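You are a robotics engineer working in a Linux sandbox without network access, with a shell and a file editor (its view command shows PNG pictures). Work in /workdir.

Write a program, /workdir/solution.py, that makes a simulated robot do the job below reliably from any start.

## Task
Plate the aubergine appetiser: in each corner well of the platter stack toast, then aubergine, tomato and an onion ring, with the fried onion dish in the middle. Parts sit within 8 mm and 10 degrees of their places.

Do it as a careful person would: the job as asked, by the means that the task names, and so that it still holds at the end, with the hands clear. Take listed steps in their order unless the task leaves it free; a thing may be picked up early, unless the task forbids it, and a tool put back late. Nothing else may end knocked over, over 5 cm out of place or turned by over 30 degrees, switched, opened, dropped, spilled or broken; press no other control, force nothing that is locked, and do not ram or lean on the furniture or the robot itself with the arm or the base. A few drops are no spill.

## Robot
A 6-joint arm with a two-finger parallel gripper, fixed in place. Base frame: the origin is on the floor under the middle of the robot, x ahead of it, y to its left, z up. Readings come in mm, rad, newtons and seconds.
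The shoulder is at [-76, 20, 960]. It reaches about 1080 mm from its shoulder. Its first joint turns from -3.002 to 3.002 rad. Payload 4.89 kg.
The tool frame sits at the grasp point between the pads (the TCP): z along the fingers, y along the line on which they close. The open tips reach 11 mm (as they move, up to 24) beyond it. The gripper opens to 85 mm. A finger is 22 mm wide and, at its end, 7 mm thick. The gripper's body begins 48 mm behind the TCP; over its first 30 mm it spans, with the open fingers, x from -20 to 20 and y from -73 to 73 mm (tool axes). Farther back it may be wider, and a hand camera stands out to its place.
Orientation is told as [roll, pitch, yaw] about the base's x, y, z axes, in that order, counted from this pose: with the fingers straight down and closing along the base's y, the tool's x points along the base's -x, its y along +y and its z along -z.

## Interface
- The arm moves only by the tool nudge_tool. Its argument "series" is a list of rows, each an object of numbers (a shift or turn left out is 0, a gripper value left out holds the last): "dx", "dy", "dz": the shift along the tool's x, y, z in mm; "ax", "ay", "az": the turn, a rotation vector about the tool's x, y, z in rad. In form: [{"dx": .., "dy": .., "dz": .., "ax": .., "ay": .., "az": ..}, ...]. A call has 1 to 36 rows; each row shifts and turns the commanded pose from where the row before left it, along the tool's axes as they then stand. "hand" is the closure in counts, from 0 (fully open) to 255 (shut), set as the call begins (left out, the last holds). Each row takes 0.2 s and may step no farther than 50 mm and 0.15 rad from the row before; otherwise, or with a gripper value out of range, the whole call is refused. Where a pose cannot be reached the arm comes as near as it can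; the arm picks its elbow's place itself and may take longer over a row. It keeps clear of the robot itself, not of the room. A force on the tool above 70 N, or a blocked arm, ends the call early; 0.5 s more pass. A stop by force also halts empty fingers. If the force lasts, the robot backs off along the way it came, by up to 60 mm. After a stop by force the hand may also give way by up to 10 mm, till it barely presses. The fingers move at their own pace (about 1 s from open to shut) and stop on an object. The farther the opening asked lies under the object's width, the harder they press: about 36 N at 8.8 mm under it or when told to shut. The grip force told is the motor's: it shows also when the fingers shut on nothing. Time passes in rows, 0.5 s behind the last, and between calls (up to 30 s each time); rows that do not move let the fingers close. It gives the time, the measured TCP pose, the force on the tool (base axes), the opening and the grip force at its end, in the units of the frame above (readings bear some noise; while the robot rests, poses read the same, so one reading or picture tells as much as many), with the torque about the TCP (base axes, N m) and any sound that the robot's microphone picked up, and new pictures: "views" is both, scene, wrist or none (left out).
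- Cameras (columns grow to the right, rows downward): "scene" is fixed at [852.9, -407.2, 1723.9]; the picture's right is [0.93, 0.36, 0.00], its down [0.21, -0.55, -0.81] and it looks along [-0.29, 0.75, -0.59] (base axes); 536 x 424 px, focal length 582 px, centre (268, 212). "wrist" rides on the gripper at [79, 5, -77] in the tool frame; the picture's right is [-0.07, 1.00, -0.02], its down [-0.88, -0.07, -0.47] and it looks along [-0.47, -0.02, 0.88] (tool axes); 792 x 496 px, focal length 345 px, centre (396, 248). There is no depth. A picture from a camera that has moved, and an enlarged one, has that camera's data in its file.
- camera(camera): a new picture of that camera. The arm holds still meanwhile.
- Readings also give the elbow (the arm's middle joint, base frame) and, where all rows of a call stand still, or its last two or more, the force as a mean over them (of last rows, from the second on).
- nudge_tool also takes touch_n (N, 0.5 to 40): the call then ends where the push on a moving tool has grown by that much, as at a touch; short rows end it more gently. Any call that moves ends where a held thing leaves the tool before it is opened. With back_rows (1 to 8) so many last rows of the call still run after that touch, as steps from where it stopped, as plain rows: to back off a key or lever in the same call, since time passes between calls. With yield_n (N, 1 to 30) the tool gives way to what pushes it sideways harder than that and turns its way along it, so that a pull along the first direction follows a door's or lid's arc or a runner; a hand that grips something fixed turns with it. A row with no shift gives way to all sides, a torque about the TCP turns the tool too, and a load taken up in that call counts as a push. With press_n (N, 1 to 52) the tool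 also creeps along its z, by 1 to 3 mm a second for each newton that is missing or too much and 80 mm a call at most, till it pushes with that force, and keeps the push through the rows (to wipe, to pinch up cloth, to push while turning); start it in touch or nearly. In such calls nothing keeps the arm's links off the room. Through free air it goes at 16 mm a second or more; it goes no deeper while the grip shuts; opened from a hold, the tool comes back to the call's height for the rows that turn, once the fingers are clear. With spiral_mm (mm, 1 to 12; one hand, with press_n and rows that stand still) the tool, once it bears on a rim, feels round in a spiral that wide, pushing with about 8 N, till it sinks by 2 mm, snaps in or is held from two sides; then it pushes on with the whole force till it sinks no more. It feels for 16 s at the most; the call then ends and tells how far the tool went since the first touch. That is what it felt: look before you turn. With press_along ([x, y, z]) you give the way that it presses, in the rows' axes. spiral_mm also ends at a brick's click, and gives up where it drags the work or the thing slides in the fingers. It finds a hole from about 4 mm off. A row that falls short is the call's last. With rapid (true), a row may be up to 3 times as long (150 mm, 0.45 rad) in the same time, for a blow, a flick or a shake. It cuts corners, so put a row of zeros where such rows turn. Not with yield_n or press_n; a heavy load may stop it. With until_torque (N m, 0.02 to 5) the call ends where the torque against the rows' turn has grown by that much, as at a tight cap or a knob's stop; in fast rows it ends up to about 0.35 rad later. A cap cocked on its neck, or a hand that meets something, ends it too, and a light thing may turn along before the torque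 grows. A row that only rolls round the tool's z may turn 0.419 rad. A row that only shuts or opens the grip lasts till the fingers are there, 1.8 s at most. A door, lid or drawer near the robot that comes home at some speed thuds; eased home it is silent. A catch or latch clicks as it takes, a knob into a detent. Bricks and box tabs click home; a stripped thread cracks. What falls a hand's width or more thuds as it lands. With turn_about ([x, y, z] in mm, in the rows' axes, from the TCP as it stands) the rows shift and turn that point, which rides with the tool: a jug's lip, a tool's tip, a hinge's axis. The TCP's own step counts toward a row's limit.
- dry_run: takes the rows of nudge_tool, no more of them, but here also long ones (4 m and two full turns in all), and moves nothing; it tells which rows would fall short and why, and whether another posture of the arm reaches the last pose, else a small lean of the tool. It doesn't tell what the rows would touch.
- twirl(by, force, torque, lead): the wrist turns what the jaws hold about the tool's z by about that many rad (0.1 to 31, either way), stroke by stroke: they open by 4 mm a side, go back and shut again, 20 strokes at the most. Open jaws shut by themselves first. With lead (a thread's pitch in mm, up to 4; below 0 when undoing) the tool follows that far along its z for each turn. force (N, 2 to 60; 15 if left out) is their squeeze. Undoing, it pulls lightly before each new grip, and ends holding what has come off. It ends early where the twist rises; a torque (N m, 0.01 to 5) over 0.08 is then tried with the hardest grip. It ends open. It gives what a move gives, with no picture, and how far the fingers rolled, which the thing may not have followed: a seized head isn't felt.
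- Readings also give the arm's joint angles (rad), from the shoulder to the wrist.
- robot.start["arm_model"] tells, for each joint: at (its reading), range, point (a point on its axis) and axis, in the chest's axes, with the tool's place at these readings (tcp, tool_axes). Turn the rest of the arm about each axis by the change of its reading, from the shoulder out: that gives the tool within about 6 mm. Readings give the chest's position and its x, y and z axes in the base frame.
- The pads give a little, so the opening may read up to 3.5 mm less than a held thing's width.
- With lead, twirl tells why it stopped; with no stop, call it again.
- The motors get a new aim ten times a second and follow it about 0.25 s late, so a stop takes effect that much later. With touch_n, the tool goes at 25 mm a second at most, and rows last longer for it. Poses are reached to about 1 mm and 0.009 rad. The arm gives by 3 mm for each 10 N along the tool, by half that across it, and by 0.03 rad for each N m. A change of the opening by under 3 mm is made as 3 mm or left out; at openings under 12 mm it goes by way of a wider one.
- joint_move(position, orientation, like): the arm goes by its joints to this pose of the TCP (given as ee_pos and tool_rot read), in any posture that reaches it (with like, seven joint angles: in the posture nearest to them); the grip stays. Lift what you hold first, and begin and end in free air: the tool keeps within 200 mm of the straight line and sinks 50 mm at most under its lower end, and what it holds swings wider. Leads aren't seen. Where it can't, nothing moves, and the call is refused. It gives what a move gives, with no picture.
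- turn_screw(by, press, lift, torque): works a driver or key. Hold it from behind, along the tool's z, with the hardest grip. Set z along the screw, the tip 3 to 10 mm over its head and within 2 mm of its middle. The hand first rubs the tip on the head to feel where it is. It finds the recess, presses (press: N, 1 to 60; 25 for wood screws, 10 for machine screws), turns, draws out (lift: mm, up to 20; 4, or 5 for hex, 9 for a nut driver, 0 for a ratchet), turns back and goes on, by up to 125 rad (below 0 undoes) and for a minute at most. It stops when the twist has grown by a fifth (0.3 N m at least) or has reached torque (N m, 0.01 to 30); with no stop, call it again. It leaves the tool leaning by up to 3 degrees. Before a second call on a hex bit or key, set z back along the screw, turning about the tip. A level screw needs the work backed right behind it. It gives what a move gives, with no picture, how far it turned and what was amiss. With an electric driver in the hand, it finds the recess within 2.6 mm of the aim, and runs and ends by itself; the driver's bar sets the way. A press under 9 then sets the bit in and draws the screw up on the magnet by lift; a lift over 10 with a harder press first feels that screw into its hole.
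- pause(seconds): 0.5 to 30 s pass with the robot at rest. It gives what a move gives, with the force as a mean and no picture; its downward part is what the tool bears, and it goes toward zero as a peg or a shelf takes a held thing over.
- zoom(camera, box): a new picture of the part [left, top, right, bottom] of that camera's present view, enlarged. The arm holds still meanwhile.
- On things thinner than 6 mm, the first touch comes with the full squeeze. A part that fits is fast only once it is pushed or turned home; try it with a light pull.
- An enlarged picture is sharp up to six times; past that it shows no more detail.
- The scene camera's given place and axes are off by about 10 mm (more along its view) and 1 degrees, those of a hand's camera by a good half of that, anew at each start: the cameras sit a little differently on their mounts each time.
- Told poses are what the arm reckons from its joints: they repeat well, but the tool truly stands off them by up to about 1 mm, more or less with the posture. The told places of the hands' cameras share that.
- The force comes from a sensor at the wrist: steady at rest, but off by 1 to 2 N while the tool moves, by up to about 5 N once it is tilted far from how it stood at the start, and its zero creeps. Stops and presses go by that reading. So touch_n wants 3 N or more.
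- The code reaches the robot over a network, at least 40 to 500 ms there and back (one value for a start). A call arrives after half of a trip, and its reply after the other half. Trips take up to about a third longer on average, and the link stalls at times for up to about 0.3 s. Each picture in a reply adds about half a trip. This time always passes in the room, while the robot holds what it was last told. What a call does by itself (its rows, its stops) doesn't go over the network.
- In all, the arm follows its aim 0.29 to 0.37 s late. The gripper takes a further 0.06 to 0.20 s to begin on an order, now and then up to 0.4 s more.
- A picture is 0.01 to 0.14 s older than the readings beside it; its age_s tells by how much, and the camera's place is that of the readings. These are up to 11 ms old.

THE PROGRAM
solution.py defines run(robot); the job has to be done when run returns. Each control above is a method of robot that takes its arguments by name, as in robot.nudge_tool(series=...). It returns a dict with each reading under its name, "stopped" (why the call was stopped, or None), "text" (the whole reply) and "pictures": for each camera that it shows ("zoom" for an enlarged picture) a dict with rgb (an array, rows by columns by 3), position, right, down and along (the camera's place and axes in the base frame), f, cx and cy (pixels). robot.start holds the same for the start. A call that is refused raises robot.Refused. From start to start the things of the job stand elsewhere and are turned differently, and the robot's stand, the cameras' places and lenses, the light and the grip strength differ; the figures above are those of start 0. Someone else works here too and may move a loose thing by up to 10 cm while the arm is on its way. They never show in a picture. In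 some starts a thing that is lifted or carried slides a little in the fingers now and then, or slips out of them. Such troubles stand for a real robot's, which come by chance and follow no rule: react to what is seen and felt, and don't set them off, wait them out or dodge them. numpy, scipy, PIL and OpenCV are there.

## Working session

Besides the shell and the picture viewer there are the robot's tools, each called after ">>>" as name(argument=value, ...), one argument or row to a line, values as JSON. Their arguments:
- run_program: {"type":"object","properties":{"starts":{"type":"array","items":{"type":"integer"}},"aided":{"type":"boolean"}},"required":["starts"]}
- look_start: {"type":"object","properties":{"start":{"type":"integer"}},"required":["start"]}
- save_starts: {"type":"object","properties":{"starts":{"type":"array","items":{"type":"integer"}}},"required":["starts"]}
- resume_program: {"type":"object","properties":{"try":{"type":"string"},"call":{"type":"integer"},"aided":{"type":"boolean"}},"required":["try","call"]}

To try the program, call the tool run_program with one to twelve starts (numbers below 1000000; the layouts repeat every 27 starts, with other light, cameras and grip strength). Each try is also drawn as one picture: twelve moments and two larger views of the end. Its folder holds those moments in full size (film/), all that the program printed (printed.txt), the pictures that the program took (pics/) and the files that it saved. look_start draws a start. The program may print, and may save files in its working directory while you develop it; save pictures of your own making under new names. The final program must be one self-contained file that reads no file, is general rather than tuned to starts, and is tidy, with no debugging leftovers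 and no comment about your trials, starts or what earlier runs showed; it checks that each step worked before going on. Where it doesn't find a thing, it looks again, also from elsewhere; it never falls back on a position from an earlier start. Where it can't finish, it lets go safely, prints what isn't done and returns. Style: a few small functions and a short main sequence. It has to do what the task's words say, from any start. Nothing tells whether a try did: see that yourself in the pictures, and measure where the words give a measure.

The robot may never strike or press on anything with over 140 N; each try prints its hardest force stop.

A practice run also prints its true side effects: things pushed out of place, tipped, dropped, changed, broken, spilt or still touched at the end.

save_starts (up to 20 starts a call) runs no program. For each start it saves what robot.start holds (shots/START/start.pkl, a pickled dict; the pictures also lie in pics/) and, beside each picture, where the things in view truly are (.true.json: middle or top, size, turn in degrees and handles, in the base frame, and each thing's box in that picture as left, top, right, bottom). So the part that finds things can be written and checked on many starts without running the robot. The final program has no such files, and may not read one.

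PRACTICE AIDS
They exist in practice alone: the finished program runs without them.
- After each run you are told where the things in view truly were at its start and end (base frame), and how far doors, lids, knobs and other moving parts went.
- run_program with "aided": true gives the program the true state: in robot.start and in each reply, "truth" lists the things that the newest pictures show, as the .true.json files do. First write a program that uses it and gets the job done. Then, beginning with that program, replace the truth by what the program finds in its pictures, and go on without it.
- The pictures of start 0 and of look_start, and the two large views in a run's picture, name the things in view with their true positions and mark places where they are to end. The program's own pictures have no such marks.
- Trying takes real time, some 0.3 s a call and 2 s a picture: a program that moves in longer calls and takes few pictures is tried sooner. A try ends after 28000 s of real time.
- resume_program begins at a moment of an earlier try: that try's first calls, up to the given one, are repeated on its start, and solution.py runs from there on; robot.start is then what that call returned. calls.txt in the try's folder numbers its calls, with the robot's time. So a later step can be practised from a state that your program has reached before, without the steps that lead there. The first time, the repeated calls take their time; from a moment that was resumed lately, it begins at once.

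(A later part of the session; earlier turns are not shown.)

View /workdir/runs/003_start21/pics/000_wrist.png

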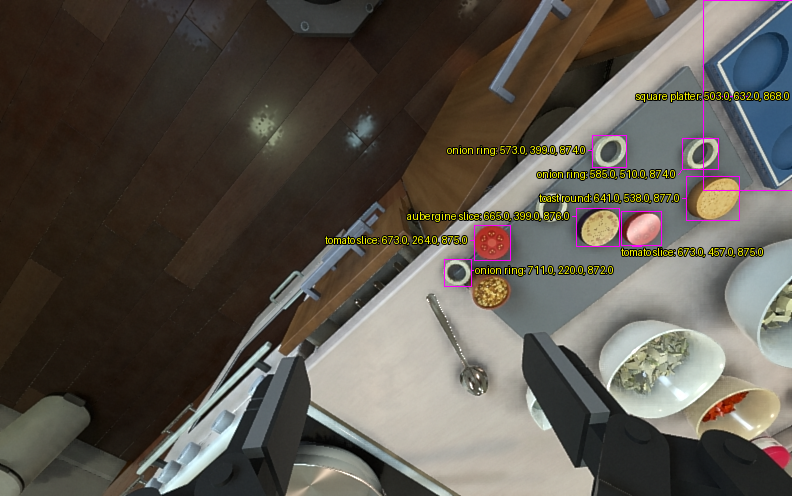

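View /workdir/pics/scenes2.png

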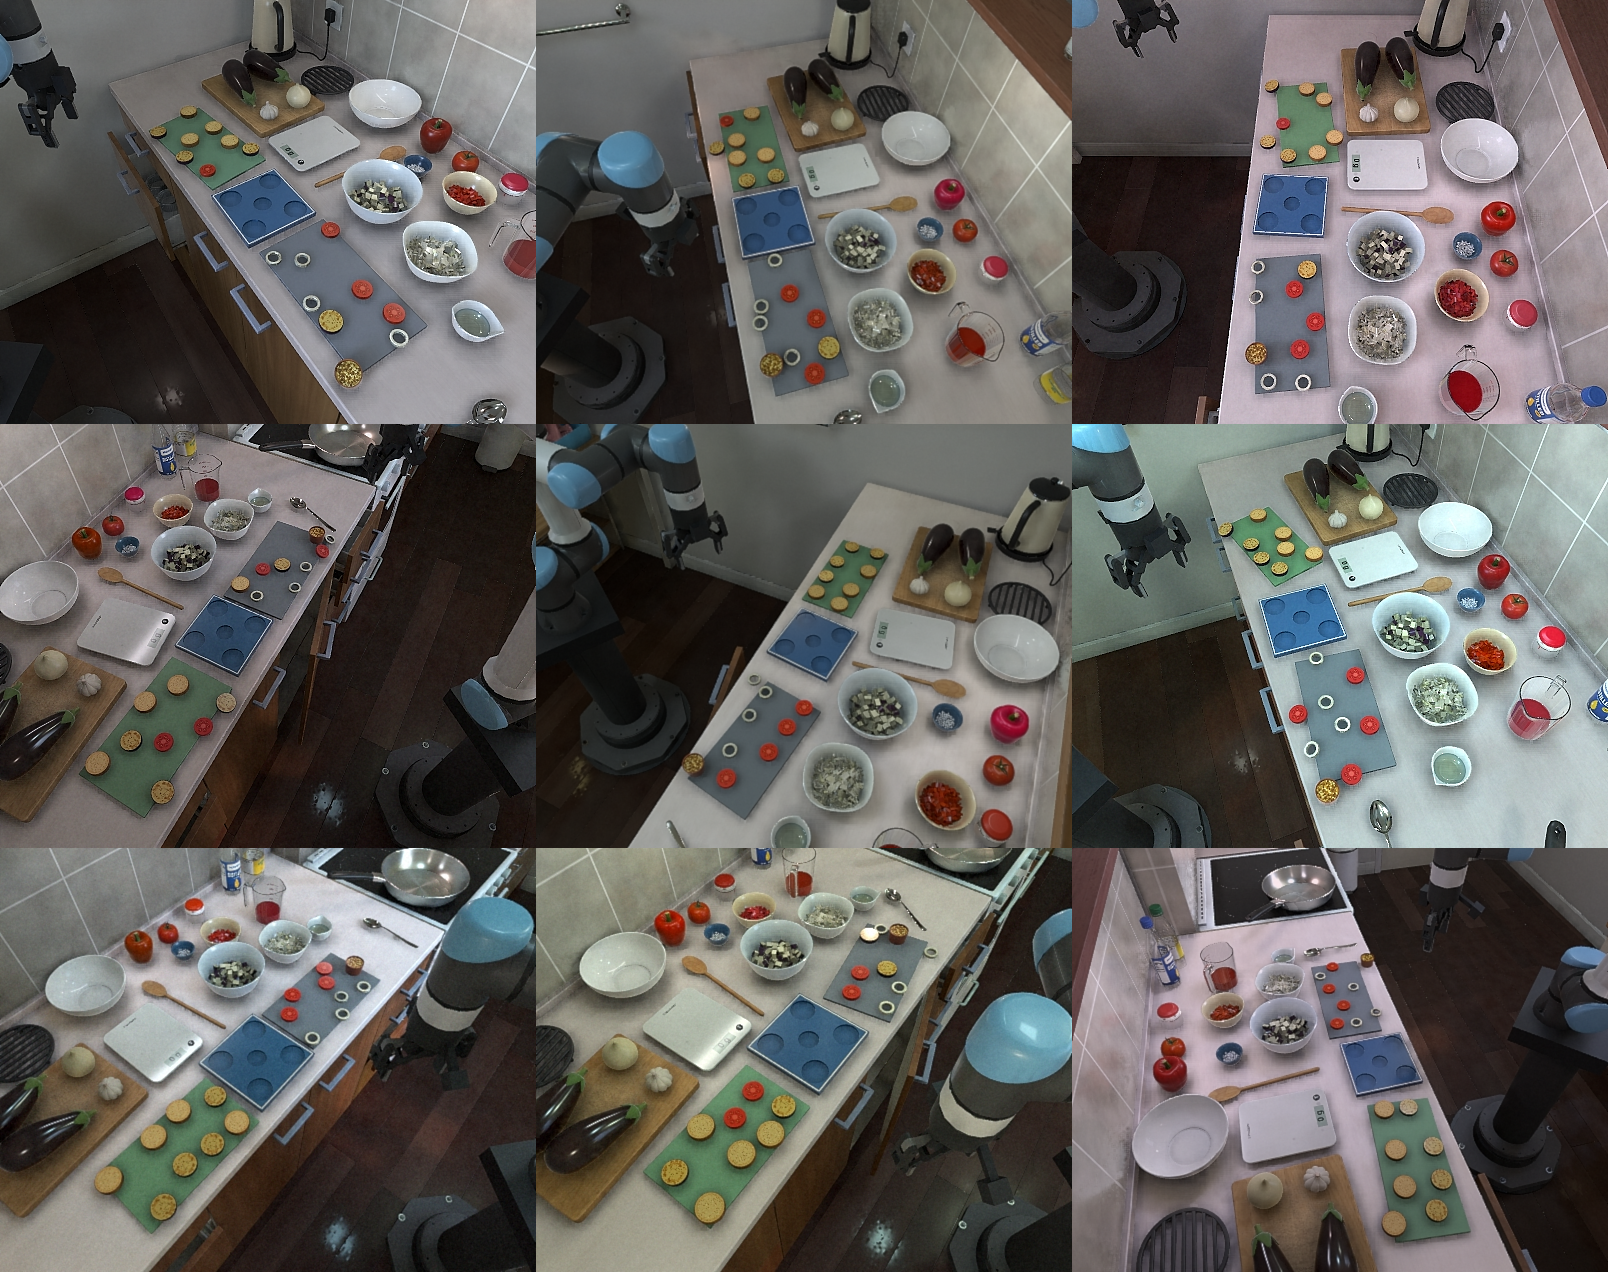

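```bash
cd /workdir; cat > solution.py <<'E'
import numpy as np, pickle
from scipy.spatial.transform import Rotation as Rot
R0=np.diag([-1.,1,-1])
LOG=[]
def down(yaw): return Rot.from_euler('z',yaw).as_matrix()@R0
class Arm:
    def __init__(s,robot): s.robot=robot; s.r=robot.start
    @property
    def p(s): return np.array(s.r['ee_pos'])
    @property
    def R(s): return Rot.from_euler('xyz',s.r['tool_rot']).as_matrix()@R0
    def move(s,p,R,step=45,**kw):
        p=np.array(p,float); p0,Ra=s.p,s.R
        w=Rot.from_matrix(Ra.T@R).as_rotvec()
        n=int(max(1,np.ceil(np.linalg.norm(p-p0)/step),np.ceil(np.linalg.norm(w)/.14)))
        rows=[]
        for i in range(n):
            d=(Ra@Rot.from_rotvec(w*i/n).as_matrix()).T@(p-p0)/n
            rows.append(dict(zip(('dx','dy','dz','ax','ay','az'),map(float,[*d,*(w/n)]))))
        s.r=s.robot.nudge_tool(series=rows+[{'dx':0}],**kw)
        print('move',p.round(1),s.r['ee_pos'],s.r['tool_rot'],s.r['stopped'],s.r['grip_width'],s.r['grip_force'],s.r['force'],s.r['clock'])
        LOG.append(s.r)
        return s.r
def run(robot):
    a=Arm(robot)
    T=robot.start['truth']; print(T)
    if isinstance(T,dict): T=T['things']
    pl=[t for t in T if 'platter' in t['name']][0]
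    c=np.array(pl['centre']); yaw=np.radians(pl['yaw']+90)
    n=np.array([np.cos(yaw),np.sin(yaw),0]); u=np.array([-n[1],n[0],0]); z=np.array([0,0,1.])
    for s in (300,0,-330):
        r=a.move(c+u*s+z*220-n*20,down(yaw),views='wrist')
        print([t['name'] for t in r['truth']])
    print(r['text'])
    for s in (-420,-250,250,400,0):
        r=a.move(c+u*s+z*100+n*20,down(yaw),views='wrist')
        print(r['truth'])
    r=a.move(c+z*100+u*20,down(yaw+np.pi/2),views='both')
    r=a.move(c+z*100-u*20,down(yaw-np.pi/2),views='both')
    for h in (40,80,100,120,140,160,200,255):
        r=robot.nudge_tool(series=[{'dx':0}]*2,hand=h,views='wrist' if h in(100,160,255) else 'none'); LOG.append(r)
        print(h,r['grip_width'],r['grip_force'],r['ee_pos'],r['clock'])
    pickle.dump(LOG,open('log.pkl','wb'))
E
```

```text
(no output)
```

>>> run_program(
  starts=[21],
  aided=true,
)

```text
start 21: the program ran to its end; ended at 44 s after 18 calls; force stops 0; side effects: none; picture: runs/004_start21/film.png
truly, at the start (base frame, mm): square platter middle [503.0, 632.0, 868.0], turned -50.0 degrees; toast round middle [275.0, 1003.0, 877.0], turned 96.0 degrees; toast round middle [396.0, 788.0, 877.0], turned 21.0 degrees; toast round middle [381.0, 873.0, 877.0], turned 71.0 degrees; toast round middle [641.0, 538.0, 877.0], turned -120.0 degrees; aubergine slice middle [163.0, 887.0, 875.0], turned 88.0 degrees; aubergine slice middle [299.0, 924.0, 876.0], turned 61.0 degrees; aubergine slice middle [665.0, 399.0, 876.0], turned -107.0 degrees; aubergine slice middle [309.0, 695.0, 873.0], turned -110.0 degrees; tomato slice middle [269.0, 857.0, 875.0], turned 20.0 degrees; tomato slice middle [673.0, 457.0, 875.0], turned -151.0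 degrees; tomato slice middle [271.0, 762.0, 875.0], turned -58.0 degrees; tomato slice middle [673.0, 264.0, 875.0], turned -59.0 degrees; onion ring middle [585.0, 510.0, 874.0], turned -98.0 degrees; onion ring middle [711.0, 220.0, 872.0], turned 138.0 degrees; onion ring middle [573.0, 399.0, 874.0], turned 77.0 degrees
truly, at the end (base frame, mm): square platter middle [503.0, 632.0, 868.0], turned -50.0 degrees; toast round middle [275.0, 1003.0, 877.0], turned 96.0 degrees; toast round middle [396.0, 788.0, 877.0], turned 21.0 degrees; toast round middle [381.0, 873.0, 877.0], turned 71.0 degrees; toast round middle [641.0, 538.0, 877.0], turned -120.0 degrees; aubergine slice middle [163.0, 887.0, 875.0], turned 88.0 degrees; aubergine slice middle [299.0, 924.0, 876.0], turned 61.0 degrees; aubergine slice middle [665.0, 399.0, 876.0], turned -107.0 degrees; aubergine slice middle [309.0, 695.0, 873.0], turned -110.0 degrees; tomato slice middle [269.0, 857.0, 875.0], turned 20.0 degrees; tomato slice middle [673.0, 457.0, 875.0], turned -151.0 degrees; tomato slice middle [271.0, 762.0, 875.0], turned -58.0 degrees; tomato slice middle [673.0, 264.0, 875.0], turned -59.0 degrees; onion ring middle [585.0, 510.0, 874.0], turned -98.0 degrees; onion ring middle [711.0, 220.0, 872.0], turned 138.0 degrees; onion ring middle [573.0, 399.0, 874.0], turned 77.0 degrees
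truly, parts that move: kitchen scale tare button slides from 0 (shut) to 2 (open) mm: -0 at the start, -0 to -0 on the way, -0 at the end
d', 'centre': [396.0, 788.0, 877.0], 'size': [53.0, 53.0, 14.0], 'yaw': 21.0, 'tilt': 0, 'foot_top_z': [870.0, 883.0]}, {'name': 'toast round', 'centre': [381.0, 873.0, 877.0], 'size': [53.0, 53.0, 14.0], 'yaw': 71.0, 'tilt': 0, 'foot_top_z': [870.0, 883.0]}, {'name': 'toast round', 'centre': [641.0, 538.0, 877.0], 'size': [53.0, 53.0, 14.0], 'yaw': -120.0, 'tilt': 0, 'foot_top_z': [870.0, 883.0]}, {'name': 'aubergine slice', 'centre': [163.0, 887.0, 875.0], 'size': [49.0, 49.0, 12.0], 'yaw': 88.0, 'tilt': 19, 'foot_top_z': [858.0, 891.0]}, {'name': 'aubergine slice', 'centre': [299.0, 924.0, 876.0], 'size': [49.0, 49.0, 12.0], 'yaw': 61.0, 'tilt': 0, 'foot_top_z': [870.0, 881.0]}, {'name': 'aubergine slice', 'centre': [665.0, 399.0, 876.0], 'size': [49.0, 49.0, 12.0], 'yaw': -107.0, 'tilt': 0, 'foot_top_z': [870.0, 881.0]}, {'name': 'aubergine slice', 'centre': [309.0, 695.0, 873.0], 'size': [49.0, 49.0, 12.0], 'yaw': -110.0, 'tilt': 15, 'foot_top_z': [859.0, 888.0]}, {'name': 'tomato slice', 'centre': [269.0, 857.0, 875.0], 'size': [44.0, 44.0, 10.0], 'yaw': 20.0, 'tilt': 0, 'foot_top_z': [870.0, 880.0]}, {'name': 'tomato slice', 'centre': [673.0, 457.0, 875.0], 'size': [44.0, 44.0, 10.0], 'yaw': -151.0, 'tilt': 0, 'foot_top_z': [870.0, 880.0]}, {'name': 'tomato slice', 'centre': [271.0, 762.0, 875.0], 'size': [44.0, 44.0, 10.0], 'yaw': -58.0, 'tilt': 0, 'foot_top_z': [870.0, 880.0]}, {'name': 'tomato slice', 'centre': [673.0, 264.0, 875.0], 'size': [44.0, 44.0, 10.0], 'yaw': -59.0, 'tilt': 25, 'foot_top_z': [859.0, 890.0]}, {'name': 'onion ring', 'centre': [585.0, 510.0, 874.0], 'size': [35.0, 35.0, 9.0], 'yaw': -98.0, 'tilt': 0, 'foot_top_z':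 [870.0, 879.0]}, {'name': 'onion ring', 'centre': [711.0, 220.0, 872.0], 'size': [35.0, 35.0, 9.0], 'yaw': 138.0, 'tilt': 22, 'foot_top_z': [859.0, 884.0]}, {'name': 'onion ring', 'centre': [573.0, 399.0, 874.0], 'size': [35.0, 35.0, 9.0], 'yaw': 77.0, 'tilt': 0, 'foot_top_z': [870.0, 879.0]}]
move [490.1 647.3 968. ] [489.7, 647.7, 968.3] [0.002, 0.002, 2.266] None 85.0 0.0 [0.4, 0.1, -0.5] 25.9
move [515.9 616.7 968. ] [516.1, 616.4, 968.5] [-0.002, 0.003, -0.873] None 85.0 0.0 [0.0, 0.2, -0.5] 31.7
40 72.4 0.0 [515.9, 616.5, 968.4] 33.3
80 58.4 0.1 [515.9, 616.5, 968.4] 35.0
100 52.5 0.0 [515.9, 616.5, 968.4] 36.6
120 45.1 0.0 [515.9, 616.5, 968.4] 38.1
140 38.5 0.1 [515.9, 616.5, 968.4] 39.5
160 31.8 0.1 [515.9, 616.5, 968.5] 40.9
200 17.8 0.1 [515.9, 616.5, 968.4] 42.6
255 0.0 21.1 [515.9, 616.5, 968.5] 44.3
```

```bash
cd /workdir; ls -R runs/004_start21; cut -c1-420 runs/004_start21/printed.txt; cat runs/004_start21/calls.txt | cut -c1-200
```

```text
runs/004_start21:
calls.txt
film
film.png
log.pkl
pics
printed.txt
solution.py

runs/004_start21/film:
00_0s.png
01_7s.png
02_7s.png
03_14s.png
04_20s.png
05_26s.png
06_26s.png
07_32s.png
08_38s.png
09_44s.png
10_44s.png
11_44s.png

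runs/004_start21/pics:
000_scene.json
000_scene.png
000_wrist.json
000_wrist.png
001_wrist.json
001_wrist.png
002_wrist.json
002_wrist.png
004_wrist.json
004_wrist.png
005_wrist.json
005_wrist.png
006_wrist.json
006_wrist.png
008_wrist.json
008_wrist.png
009_wrist.json
009_wrist.png
011_wrist.json
011_wrist.png
012_scene.json
012_scene.png
012_wrist.json
012_wrist.png
013_scene.json
013_scene.png
013_wrist.json
013_wrist.png
016_wrist.json
016_wrist.png
020_wrist.json
020_wrist.png
022_wrist.json
022_wrist.png
[{'name': 'square platter', 'centre': [503.0, 632.0, 868.0], 'size': [192.0, 192.0, 14.0], 'yaw': -50.0, 'tilt': 0, 'foot_top_z': [861.0, 875.0]}, {'name': 'toast round', 'centre': [275.0, 1003.0, 877.0], 'size': [53.0, 53.0, 14.0], 'yaw': 96.0, 'tilt': 0, 'foot_top_z': [870.0, 883.0]}, {'name': 'toast round', 'centre': [396.0, 788.0, 877.0], 'size': [53.0, 53.0, 14.0], 'yaw': 21.0, 'tilt': 0, 'foot_top_z': [870.0, 8
move [ 294.8  849.  1088. ] [315.7, 798.5, 1091.0] [0.002, -0.002, 0.648] None 85.0 0.2 [0.2, 0.6, -0.1] 4.4
['square platter', 'toast round', 'toast round', 'toast round', 'toast round', 'aubergine slice', 'aubergine slice', 'aubergine slice', 'aubergine slice', 'tomato slice', 'tomato slice', 'tomato slice', 'tomato slice', 'onion ring', 'onion ring', 'onion ring']
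move [ 487.7  619.1 1088. ] [488.5, 619.0, 1088.2] [0.004, -0.003, 0.695] None 85.0 0.0 [-0.5, 0.0, -1.0] 6.8
['square platter', 'toast round', 'toast round', 'toast round', 'toast round', 'aubergine slice', 'aubergine slice', 'aubergine slice', 'aubergine slice', 'tomato slice', 'tomato slice', 'tomato slice', 'tomato slice', 'onion ring', 'onion ring', 'onion ring']
move [ 699.8  366.3 1088. ] [700.8, 366.9, 1090.3] [-0.006, 0.0, 0.705] None 85.0 0.0 [0.2, 0.5, -0.6] 9.5
['square platter', 'toast round', 'toast round', 'toast round', 'toast round', 'aubergine slice', 'aubergine slice', 'aubergine slice', 'aubergine slice', 'tomato slice', 'tomato slice', 'tomato slice', 'tomato slice', 'onion ring', 'onion ring', 'onion ring']
clock: 9.5
ee_pos: [700.8, 366.9, 1090.3]
tool_rot: [-0.006, 0.0, 0.705]
force: [0.2, 0.5, -0.6]
wrist_torque: [-0.08, 0.03, 0.0]
grip_width: 85.0
grip_force: 0.0
joint angles: [0.34, 0.583, 0.0, 0.942, 1.529, 1.576, -0.365]
elbow: [278.9, 85.0, 1315.0]
joints allow a turn about the tool's z of: [3.316, -2.618]
chest position: [0.0, -0.0, 960.0]
chest axes: [[1.0, -0.0001, 0.0], [0.0001, 1.0, 0.0], [0.0, 0.0, 1.0]]
move [788.3 323.1 968. ] [788.6, 322.9, 968.0] [0.002, -0.001, 0.698] None 85.0 0.1 [-0.1, 0.2, -0.2] 11.4
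[{'name': 'square platter', 'centre': [503.0, 632.0, 868.0], 'size': [192.0, 192.0, 14.0], 'yaw': -50.0, 'tilt': 0, 'foot_top_z': [861.0, 875.0]}, {'name': 'toast round', 'centre': [275.0, 1003.0, 877.0], 'size': [53.0, 53.0, 14.0], 'yaw': 96.0, 'tilt': 0, 'foot_top_z': [870.0, 883.0]}, {'name': 'toast round', 'centre': [396.0, 788.0, 877.0], 'size': [53.0, 53.0, 14.0], 'yaw': 21.0, 'tilt': 0, 'foot_top_z': [870.0, 8
move [679.  453.3 968. ] [679.7, 453.6, 967.5] [0.0, -0.001, 0.698] None 85.0 0.0 [0.6, 0.6, -0.2] 14.2
[{'name': 'square platter', 'centre': [503.0, 632.0, 868.0], 'size': [192.0, 192.0, 14.0], 'yaw': -50.0, 'tilt': 0, 'foot_top_z': [861.0, 875.0]}, {'name': 'toast round', 'centre': [275.0, 1003.0, 877.0], 'size': [53.0, 53.0, 14.0], 'yaw': 96.0, 'tilt': 0, 'foot_top_z': [870.0, 883.0]}, {'name': 'toast round', 'centre': [396.0, 788.0, 877.0], 'size': [53.0, 53.0, 14.0], 'yaw': 21.0, 'tilt': 0, 'foot_top_z': [870.0, 8
move [357.6 836.4 968. ] [357.7, 837.0, 966.1] [0.0, -0.001, 0.698] None 85.0 0.1 [0.7, -0.4, -0.3] 17.8
[{'name': 'square platter', 'centre': [503.0, 632.0, 868.0], 'size': [192.0, 192.0, 14.0], 'yaw': -50.0, 'tilt': 0, 'foot_top_z': [861.0, 875.0]}, {'name': 'toast round', 'centre': [275.0, 1003.0, 877.0], 'size': [53.0, 53.0, 14.0], 'yaw': 96.0, 'tilt': 0, 'foot_top_z': [870.0, 883.0]}, {'name': 'toast round', 'centre': [396.0, 788.0, 877.0], 'size': [53.0, 53.0, 14.0], 'yaw': 21.0, 'tilt': 0, 'foot_top_z': [870.0, 8
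move [261.2 951.3 968. ] [355.5, 838.3, 966.5] [0.0, -0.003, 0.698] None 85.0 0.1 [0.6, 0.2, 0.0] 19.8
[{'name': 'square platter', 'centre': [503.0, 632.0, 868.0], 'size': [192.0, 192.0, 14.0], 'yaw': -50.0, 'tilt': 0, 'foot_top_z': [861.0, 875.0]}, {'name': 'toast round', 'centre': [275.0, 1003.0, 877.0], 'size': [53.0, 53.0, 14.0], 'yaw': 96.0, 'tilt': 0, 'foot_top_z': [870.0, 883.0]}, {'name': 'toast round', 'centre': [396.0, 788.0, 877.0], 'size': [53.0, 53.0, 14.0], 'yaw': 21.0, 'tilt': 0, 'foot_top_z': [870.0, 8
move [518.3 644.9 968. ] [517.8, 644.5, 967.3] [0.0, -0.001, 0.698] None 85.0 0.0 [0.5, 0.3, -0.5] 22.4
[{'name': 'square platter', 'centre': [503.0, 632.0, 868.0], 'size': [192.0, 192.0, 14.0], 'yaw': -50.0, 'tilt': 0, 'foot_top_z': [861.0, 875.0]}, {'name': 'toast round', 'centre': [275.0, 1003.0, 877.0], 'size': [53.0, 53.0, 14.0], 'yaw': 96.0, 'tilt': 0, 'foot_top_z': [870.0, 883.0]}, {'name': 'toast round', 'centre': [396.0, 788.0, 877.0], 'size': [53.0, 53.0, 14.0], 'yaw': 21.0, 'tilt': 0, 'foot_top_z': [870.0, 8
move [490.1 647.3 968. ] [489.7, 647.7, 968.3] [0.002, 0.002, 2.266] None 85.0 0.0 [0.4, 0.1, -0.5] 25.9
move [515.9 616.7 968. ] [516.1, 616.4, 968.5] [-0.002, 0.003, -0.873] None 85.0 0.0 [0.0, 0.2, -0.5] 31.7
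40 72.4 0.0 [515.9, 616.5, 968.4] 33.3
80 58.4 0.1 [515.9, 616.5, 968.4] 35.0
100 52.5 0.0 [515.9, 616.5, 968.4] 36.6
120 45.1 0.0 [515.9, 616.5, 968.4] 38.1
140 38.5 0.1 [515.9, 616.5, 968.4] 39.5
160 31.8 0.1 [515.9, 616.5, 968.5] 40.9
200 17.8 0.1 [515.9, 616.5, 968.4] 42.6
255 0.0 21.1 [515.9, 616.5, 968.5] 44.3
1 4.4 s nudge_tool
2 6.8 s nudge_tool
3 9.5 s nudge_tool
4 11.4 s nudge_tool
5 14.2 s nudge_tool
6 17.8 s nudge_tool
7 19.8 s nudge_tool
8 22.4 s nudge_tool
9 25.9 s nudge_tool
10 31.7 s nudge_tool
11 33.3 s nudge_tool
12 35.0 s nudge_tool
13 36.6 s nudge_tool
14 38.1 s nudge_tool
15 39.5 s nudge_tool
16 40.9 s nudge_tool
17 42.6 s nudge_tool
18 44.3 s nudge_tool
```

```bash
cd /workdir; cat > mont.py <<'E'
import sys
from PIL import Image
out,cols,scale=sys.argv[1],int(sys.argv[2]),float(sys.argv[3])
ims=[Image.open(f).convert('RGB') for f in sys.argv[4:]]
ims=[i.resize((int(i.width*scale),int(i.height*scale)),Image.LANCZOS) for i in ims]
w=max(i.width for i in ims);h=max(i.height for i in ims)
W=Image.new('RGB',(w*cols,h*((len(ims)+cols-1)//cols)))
for k,i in enumerate(ims): W.paste(i,(w*(k%cols),h*(k//cols)))
W.save(out)
E
cd runs/004_start21/pics; python3 /workdir/mont.py /workdir/pics/m.png 2 1 001_wrist.png 002_wrist.png 005_wrist.png 006_wrist.png 008_wrist.png 016_wrist.png
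```

```text
(no output)
```

View /workdir/pics/m.png

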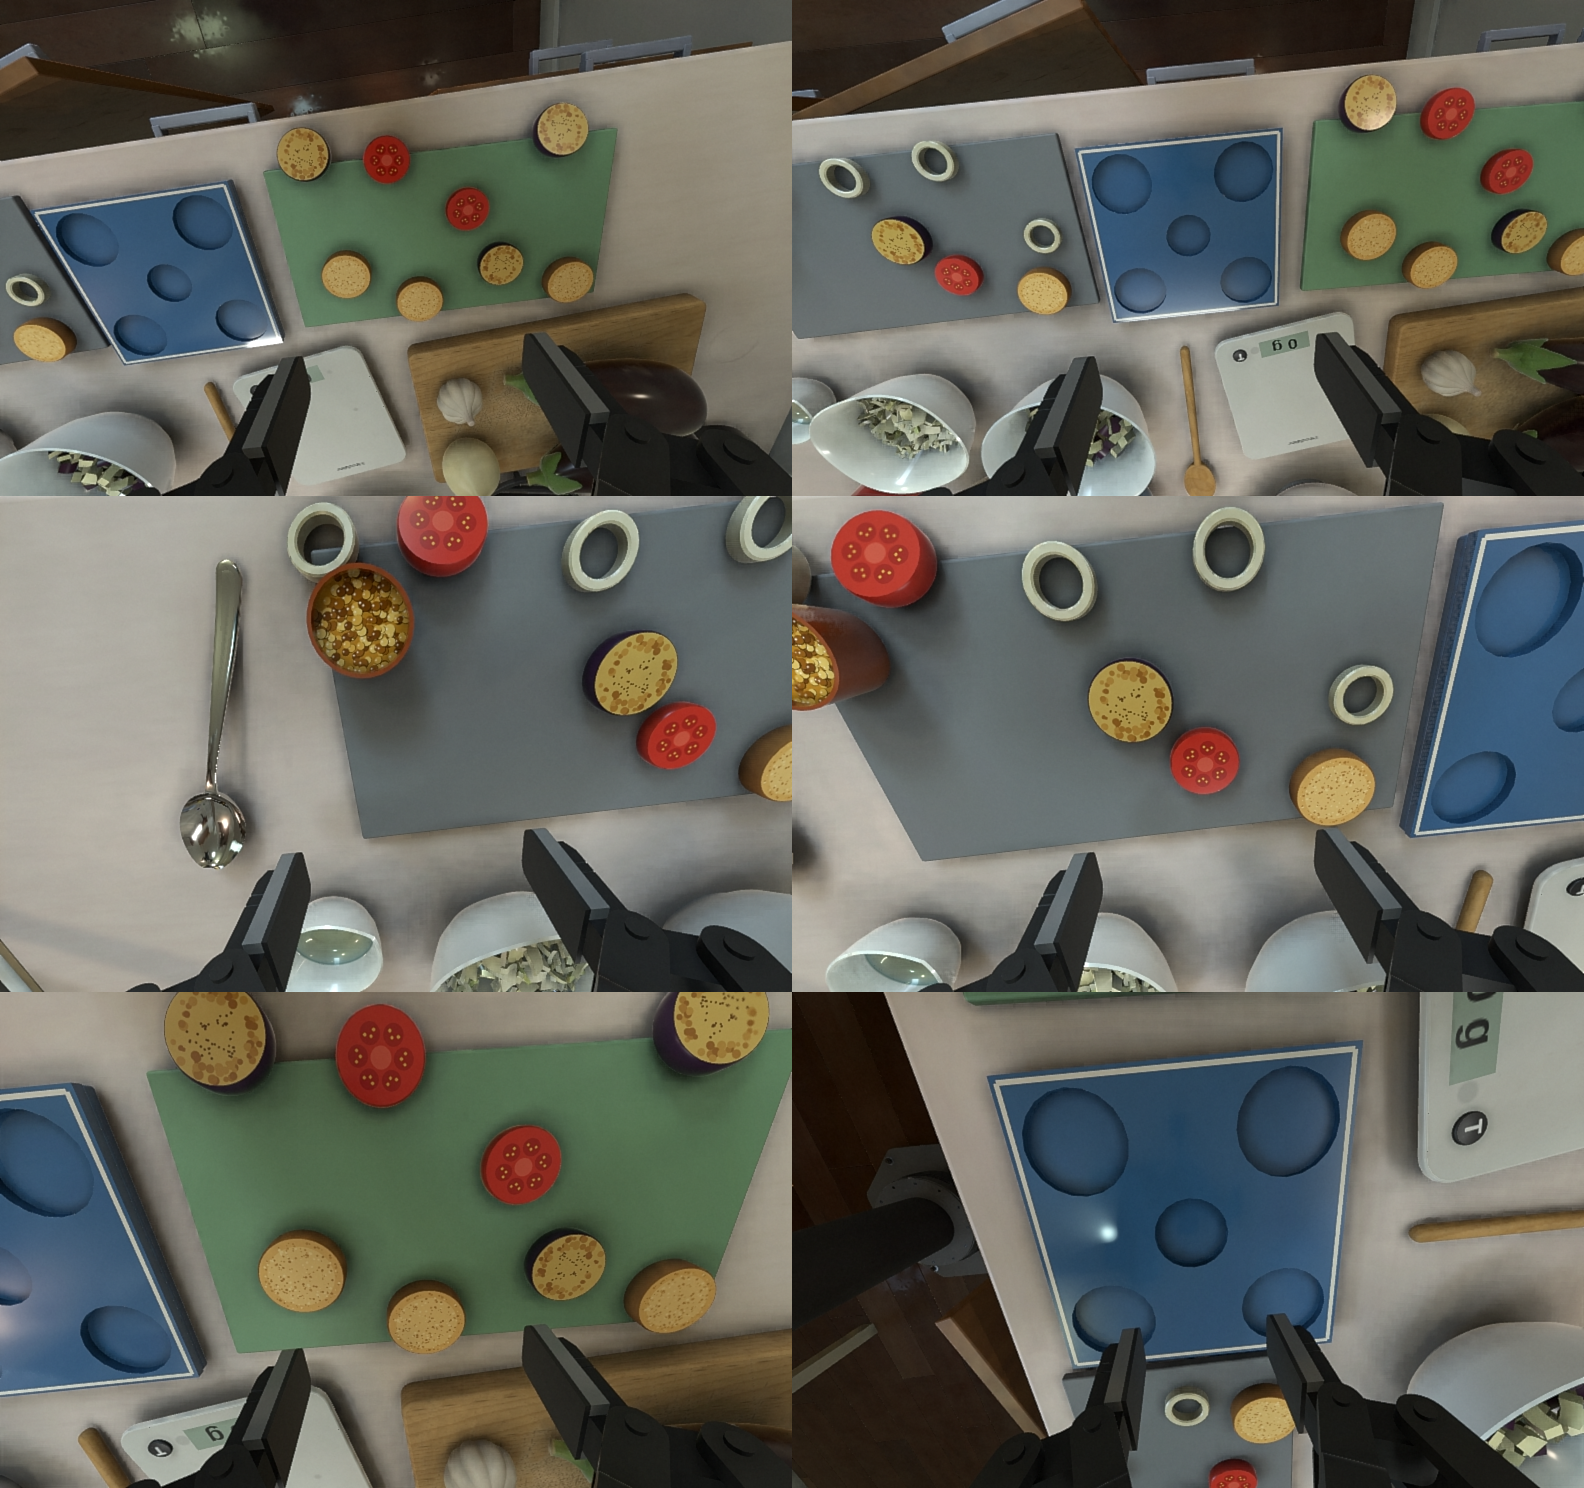

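```bash
cd /workdir; sed -n '1,/^def run/p' solution.py | head -n -1 > explib.py; cat explib.py - > solution.py <<'E'
Z=np.array([0,0,1.])
def cnt(w): return int(round(255*(1-w/85)))
def run(robot):
    a=Arm(robot)
    T=robot.start['truth']
    pl=[t for t in T if 'platter' in t['name']][0]
    c=np.array(pl['centre']); c[2]=pl['foot_top_z'][1]; yaw=np.radians(pl['yaw']+90)
    n=np.array([np.cos(yaw),np.sin(yaw),0]); u=np.array([-n[1],n[0],0])
    def touch(tag):
        a.r=robot.nudge_tool(series=[{'dz':.7}]*36,touch_n=3)
        print('TOUCH',tag,a.r['grip_width'],round(a.p[2]-c[2],1),a.r['force'],a.r['stopped'],a.r['clock'])
    for w in (85,60,45,30,0):
        a.move(c+u*55+Z*32,down(yaw),hand=cnt(w)) if w<50 else a.move(c+n*55+Z*32+n*0,down(yaw+1.57),hand=cnt(w)) if w<70 else a.move(c+n*88+Z*32,down(yaw),hand=cnt(w))
        touch(w)
        a.move(a.p+Z*20,a.R)
    a.move(c+Z*32,down(yaw)); touch('mid'); a.move(a.p+Z*20,a.R)
    a.move(c+Z*32+u*55+n*55,down(yaw)); touch('corner'); a.move(a.p+Z*80,a.R,hand=0)
    def zoom(p):
        im=a.r['pictures']['wrist']; d=p-np.array(im['position'])
        x=im['cx']+im['f']*(d@im['right'])/(d@im['along']); y=im['cy']+im['f']*(d@im['down'])/(d@im['along'])
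        r=robot.zoom(camera='wrist',box=[int(x-90),int(y-90),int(x+90),int(y+90)]); LOG.append(r)
        print({k:(v if k!='rgb' else v.shape) for k,v in r['pictures']['zoom'].items()},int(x-90),int(y-90),im['f'],r.keys())
    for name,k in (('toast',3),('auberg',2),('tomato',0),('onion',0)):
        t=[t for t in T if name in t['name']][k]
        p=np.array(t['centre']); p[2]=t['foot_top_z'][0]; D=t['size'][0]
        a.move(p+Z*80,down(yaw),hand=cnt(D+16),views='wrist'); zoom(p)
        tip=11+np.sqrt(57.15**2-(D/2-4.9)**2)-43
        a.move(p+Z*80,down(yaw+1.57))
        a.move(p+Z*(tip+2),a.R,step=10)
        for under in (-2.5,1,4,7.5):
            a.r=robot.nudge_tool(series=[{'dz':0}]*4,hand=cnt(D-under))
            print('GRIP',name,D,under,a.r['grip_width'],a.r['grip_force'],a.r['force'])
        a.move(p+Z*80,a.R,views='wrist'); zoom(a.p-Z*15)
        print(a.r['text'])
        a.move(p+Z*(tip+3),a.R,step=10)
        a.r=robot.nudge_tool(series=[{'dz':0}]*4,hand=cnt(D+12))
        a.move(p+Z*80,a.R)
    pickle.dump(LOG,open('log.pkl','wb'))
E
```

```text
(no output)
```

>>> run_program(
  starts=[22],
  aided=true,
)

```text
start 22: the program ran to its end; ended at 157 s after 73 calls; force stops 0; side effects: none; picture: runs/005_start22/film.png
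truly, at the start (base frame, mm): square platter middle [604.0, 550.0, 862.0], turned -64.0 degrees; toast round middle [458.0, 661.0, 871.0], turned 150.0 degrees; toast round middle [474.0, 847.0, 871.0], turned -11.0 degrees; toast round middle [508.0, 753.0, 871.0], turned -156.0 degrees; toast round middle [536.0, 690.0, 871.0], turned 51.0 degrees; aubergine slice middle [353.0, 876.0, 870.0], turned -151.0 degrees; aubergine slice middle [382.0, 793.0, 870.0], turned 105.0 degrees; aubergine slice middle [418.0, 725.0, 870.0], turned 44.0 degrees; aubergine slice middle [423.0, 925.0, 870.0], turned 66.0 degrees; tomato slice middle [765.0, 414.0, 869.0], turned 22.0 degrees; tomato slice middle [786.0, 351.0, 869.0], turned 166.0 degrees; tomato slice middle [817.0, 282.0, 869.0], turned -127.0 degrees; tomato slice middle [818.0, 172.0, 869.0], turned -148.0 degrees; onion ring middle [674.0, 357.0, 869.0], turned 71.0 degrees; onion ring middle [619.0, 355.0, 860.0], turned 84.0 degrees; onion ring middle [709.0, 291.0, 869.0], turned 135.0 degrees
truly, at the end (base frame, mm): square platter middle [624.0, 500.0, 862.0], turned -64.0 degrees; toast round middle [458.0, 661.0, 871.0], turned 150.0 degrees; toast round middle [474.0, 847.0, 871.0], turned -11.0 degrees; toast round middle [508.0, 753.0, 871.0], turned -156.0 degrees; toast round middle [536.0, 690.0, 871.0], turned 52.0 degrees; aubergine slice middle [353.0, 876.0, 870.0], turned -151.0 degrees; aubergine slice middle [382.0, 793.0, 870.0], turned 105.0 degrees; aubergine slice middle [419.0, 725.0, 870.0], turned 44.0 degrees; aubergine slice middle [423.0, 925.0, 870.0], turned 66.0 degrees; tomato slice middle [765.0, 415.0, 869.0], turned 22.0 degrees; tomato slice middle [786.0,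 351.0, 869.0], turned 166.0 degrees; tomato slice middle [817.0, 282.0, 869.0], turned -127.0 degrees; tomato slice middle [818.0, 172.0, 869.0], turned -148.0 degrees; onion ring middle [675.0, 357.0, 869.0], turned 72.0 degrees; onion ring middle [619.0, 355.0, 860.0], turned 84.0 degrees; onion ring middle [709.0, 291.0, 869.0], turned 135.0 degrees
_torque: [0.07, -0.01, 0.0]
grip_width: 36.5
grip_force: 4.2
joint angles: [0.367, 0.85, 0.0, 0.86, 1.709, 1.571, -1.66]
elbow: [356.0, 120.9, 1239.9]
joints allow a turn about the tool's z of: [4.712, -1.396]
chest position: [-0.1, -0.1, 959.9]
chest axes: [[1.0, 0.0, 0.0], [0.0, 1.0, 0.0], [0.0, 0.0, 1.0]]
move [765.  414.  889.7] [765.0, 413.8, 889.9] [0.004, -0.002, 2.025] None 36.5 3.5 [-0.3, -0.1, 0.6] 130.4
move [765. 414. 944.] [764.5, 414.7, 943.5] [0.004, -0.002, 2.025] None 55.2 0.0 [0.1, -0.3, -0.2] 133.7
move [674. 357. 944.] [674.4, 356.9, 943.7] [-0.005, -0.004, 0.455] None 49.9 0.0 [-0.3, -0.4, 0.2] 137.0
{'position': array([ 601.8,  325.7, 1022.3]), 'right': array([-0.3804,  0.9243, -0.0299]), 'down': array([0.8208, 0.3523, 0.4496]), 'along': array([ 0.4262,  0.1465, -0.8927]), 'f': 836.0, 'cx': 368.4, 'cy': 253.5, 'age_s': 0.027, 'rgb': (496, 792, 3)} 316 156 303.4 dict_keys(['stopped', 'text', '2.76 times; it has an f, cx and cy of its own', 'truth', 'pictures'])
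move [674. 357. 944.] [674.4, 356.9, 943.6] [0.0, 0.002, 2.019] None 49.9 0.1 [-0.1, -0.4, 0.4] 140.6
move [674.  357.  889.9] [673.5, 357.1, 889.5] [0.0, 0.002, 2.017] None 49.9 0.2 [-0.3, -0.3, 0.6] 142.8
GRIP onion 34.0 -2.5 36.0 0.0 [-0.3, -0.5, 0.4]
GRIP onion 34.0 1 34.7 1.4 [-0.2, -0.3, 0.6]
GRIP onion 34.0 4 31.2 4.4 [-0.3, -0.1, 0.8]
GRIP onion 34.0 7.5 30.1 16.2 [-0.1, -0.4, 0.8]
move [674. 357. 944.] [673.5, 357.1, 943.7] [-0.002, 0.002, 2.017] None 30.1 15.9 [-0.4, -0.3, 0.0] 151.4
{'position': array([ 704.2,  284.6, 1022.4]), 'right': array([-0.9281, -0.3716, -0.0264]), 'down': array([-0.3434,  0.8259,  0.4473]), 'along': array([-0.1445,  0.4241, -0.894 ]), 'f': 836.0, 'cx': 368.4, 'cy': 49.6, 'age_s': 0.05, 'rgb': (496, 792, 3)} 316 230 303.4 dict_keys(['stopped', 'text', '2.76 times; it has an f, cx and cy of its own', 'truth', 'pictures'])
clock: 151.4
ee_pos: [673.5, 357.1, 943.7]
tool_rot: [-0.002, 0.002, 2.017]
force: [-0.4, -0.3, 0.0]
wrist_torque: [0.04, -0.05, -0.01]
grip_width: 30.1
grip_force: 15.9
joint angles: [0.339, 0.565, 0.0, 1.351, 1.918, 1.573, -1.681]
elbow: [273.1, 82.0, 1318.9]
joints allow a turn about the tool's z of: [4.712, -1.222]
chest position: [-0.1, -0.1, 959.9]
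chest axes: [[1.0, 0.0, 0.0], [0.0, 1.0, 0.0], [0.0, 0.0, 1.0]]
move [674.  357.  890.9] [674.2, 356.9, 891.0] [-0.002, 0.002, 2.017] None 30.1 16.5 [-0.4, -0.6, 0.6] 153.8
move [674. 357. 944.] [674.3, 356.7, 943.8] [-0.002, 0.002, 2.017] None 46.4 0.1 [-0.4, -0.5, 0.3] 157.1
```

```bash
cd /workdir; grep -E "TOUCH|GRIP" runs/005_start22/printed.txt | cut -c1-250; ls runs/005_start22/pics; cd runs/005_start22/pics; python3 /workdir/mont.py /workdir/pics/m.png 2 0.9 *zoom*.png
```

```text
TOUCH 85 85.1 10.7 [-0.1, 0.1, 0.8] stopped in row 35: the force on the tool changed by as much as was asked; the commanded pose now lies on the row's line, as far along as the tool got 10.4
TOUCH 60 60.5 18.8 [0.1, 0.0, 0.7] stopped in row 23: the force on the tool changed by as much as was asked; the commanded pose now lies on the row's line, as far along as the tool got 20.1
TOUCH 45 45.1 21.4 [-0.2, 0.1, 0.5] stopped in row 19: the force on the tool changed by as much as was asked; the commanded pose now lies on the row's line, as far along as the tool got 29.1
TOUCH 30 30.4 23.3 [0.0, -0.1, 1.3] stopped in row 17: the force on the tool changed by as much as was asked; the commanded pose now lies on the row's line, as far along as the tool got 35.3
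TOUCH 0 0.0 10.3 [-0.3, 0.4, 0.6] stopped in row 33: the force on the tool changed by as much as was asked; the commanded pose now lies on the row's line, as far along as the tool got 44.9
TOUCH mid 0.0 23.8 [-0.3, 0.1, 1.0] stopped in row 17: the force on the tool changed by as much as was asked; the commanded pose now lies on the row's line, as far along as the tool got 51.4
TOUCH corner 0.0 10.4 [-0.1, 0.1, 1.0] stopped in row 35: the force on the tool changed by as much as was asked; the commanded pose now lies on the row's line, as far along as the tool got 61.5
GRIP toast 52.0 -2.5 54.7 0.0 [-0.1, -0.2, 0.3]
GRIP toast 52.0 1 51.5 0.0 [-0.3, 0.0, 0.4]
GRIP toast 52.0 4 49.9 7.1 [-0.2, -0.1, 1.7]
GRIP toast 52.0 7.5 48.8 16.1 [0.2, 0.5, 2.6]
GRIP auberg 48.0 -2.5 50.9 0.1 [-0.5, 0.3, 0.1]
GRIP auberg 48.0 1 47.2 1.2 [-0.5, 0.0, 0.2]
GRIP auberg 48.0 4 46.4 6.4 [-0.7, -0.1, 3.5]
GRIP auberg 48.0 7.5 44.8 15.5 [-0.3, 0.0, 3.6]
GRIP tomato 43.0 -2.5 46.1 0.1 [-0.3, -0.6, 0.4]
GRIP tomato 43.0 1 41.9 0.7 [-0.2, -0.4, 1.0]
GRIP tomato 43.0 4 38.4 2.2 [-0.2, -0.4, 3.1]
GRIP tomato 43.0 7.5 36.8 3.8 [-0.3, -0.5, 3.5]
GRIP onion 34.0 -2.5 36.0 0.0 [-0.3, -0.5, 0.4]
GRIP onion 34.0 1 34.7 1.4 [-0.2, -0.3, 0.6]
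GRIP onion 34.0 4 31.2 4.4 [-0.3, -0.1, 0.8]
GRIP onion 34.0 7.5 30.1 16.2 [-0.1, -0.4, 0.8]
000_scene.json
000_scene.png
000_wrist.json
000_wrist.png
029_wrist.json
029_wrist.png
030_zoom.json
030_zoom.png
039_wrist.json
039_wrist.png
040_zoom.json
040_zoom.png
045_wrist.json
045_wrist.png
047_zoom.json
047_zoom.png
056_wrist.json
056_wrist.png
057_zoom.json
057_zoom.png
062_wrist.json
062_wrist.png
064_zoom.json
064_zoom.png
073_wrist.json
073_wrist.png
074_zoom.json
074_zoom.png
079_wrist.json
079_wrist.png
080_zoom.json
080_zoom.png
088_wrist.json
088_wrist.png
090_zoom.json
090_zoom.png
```

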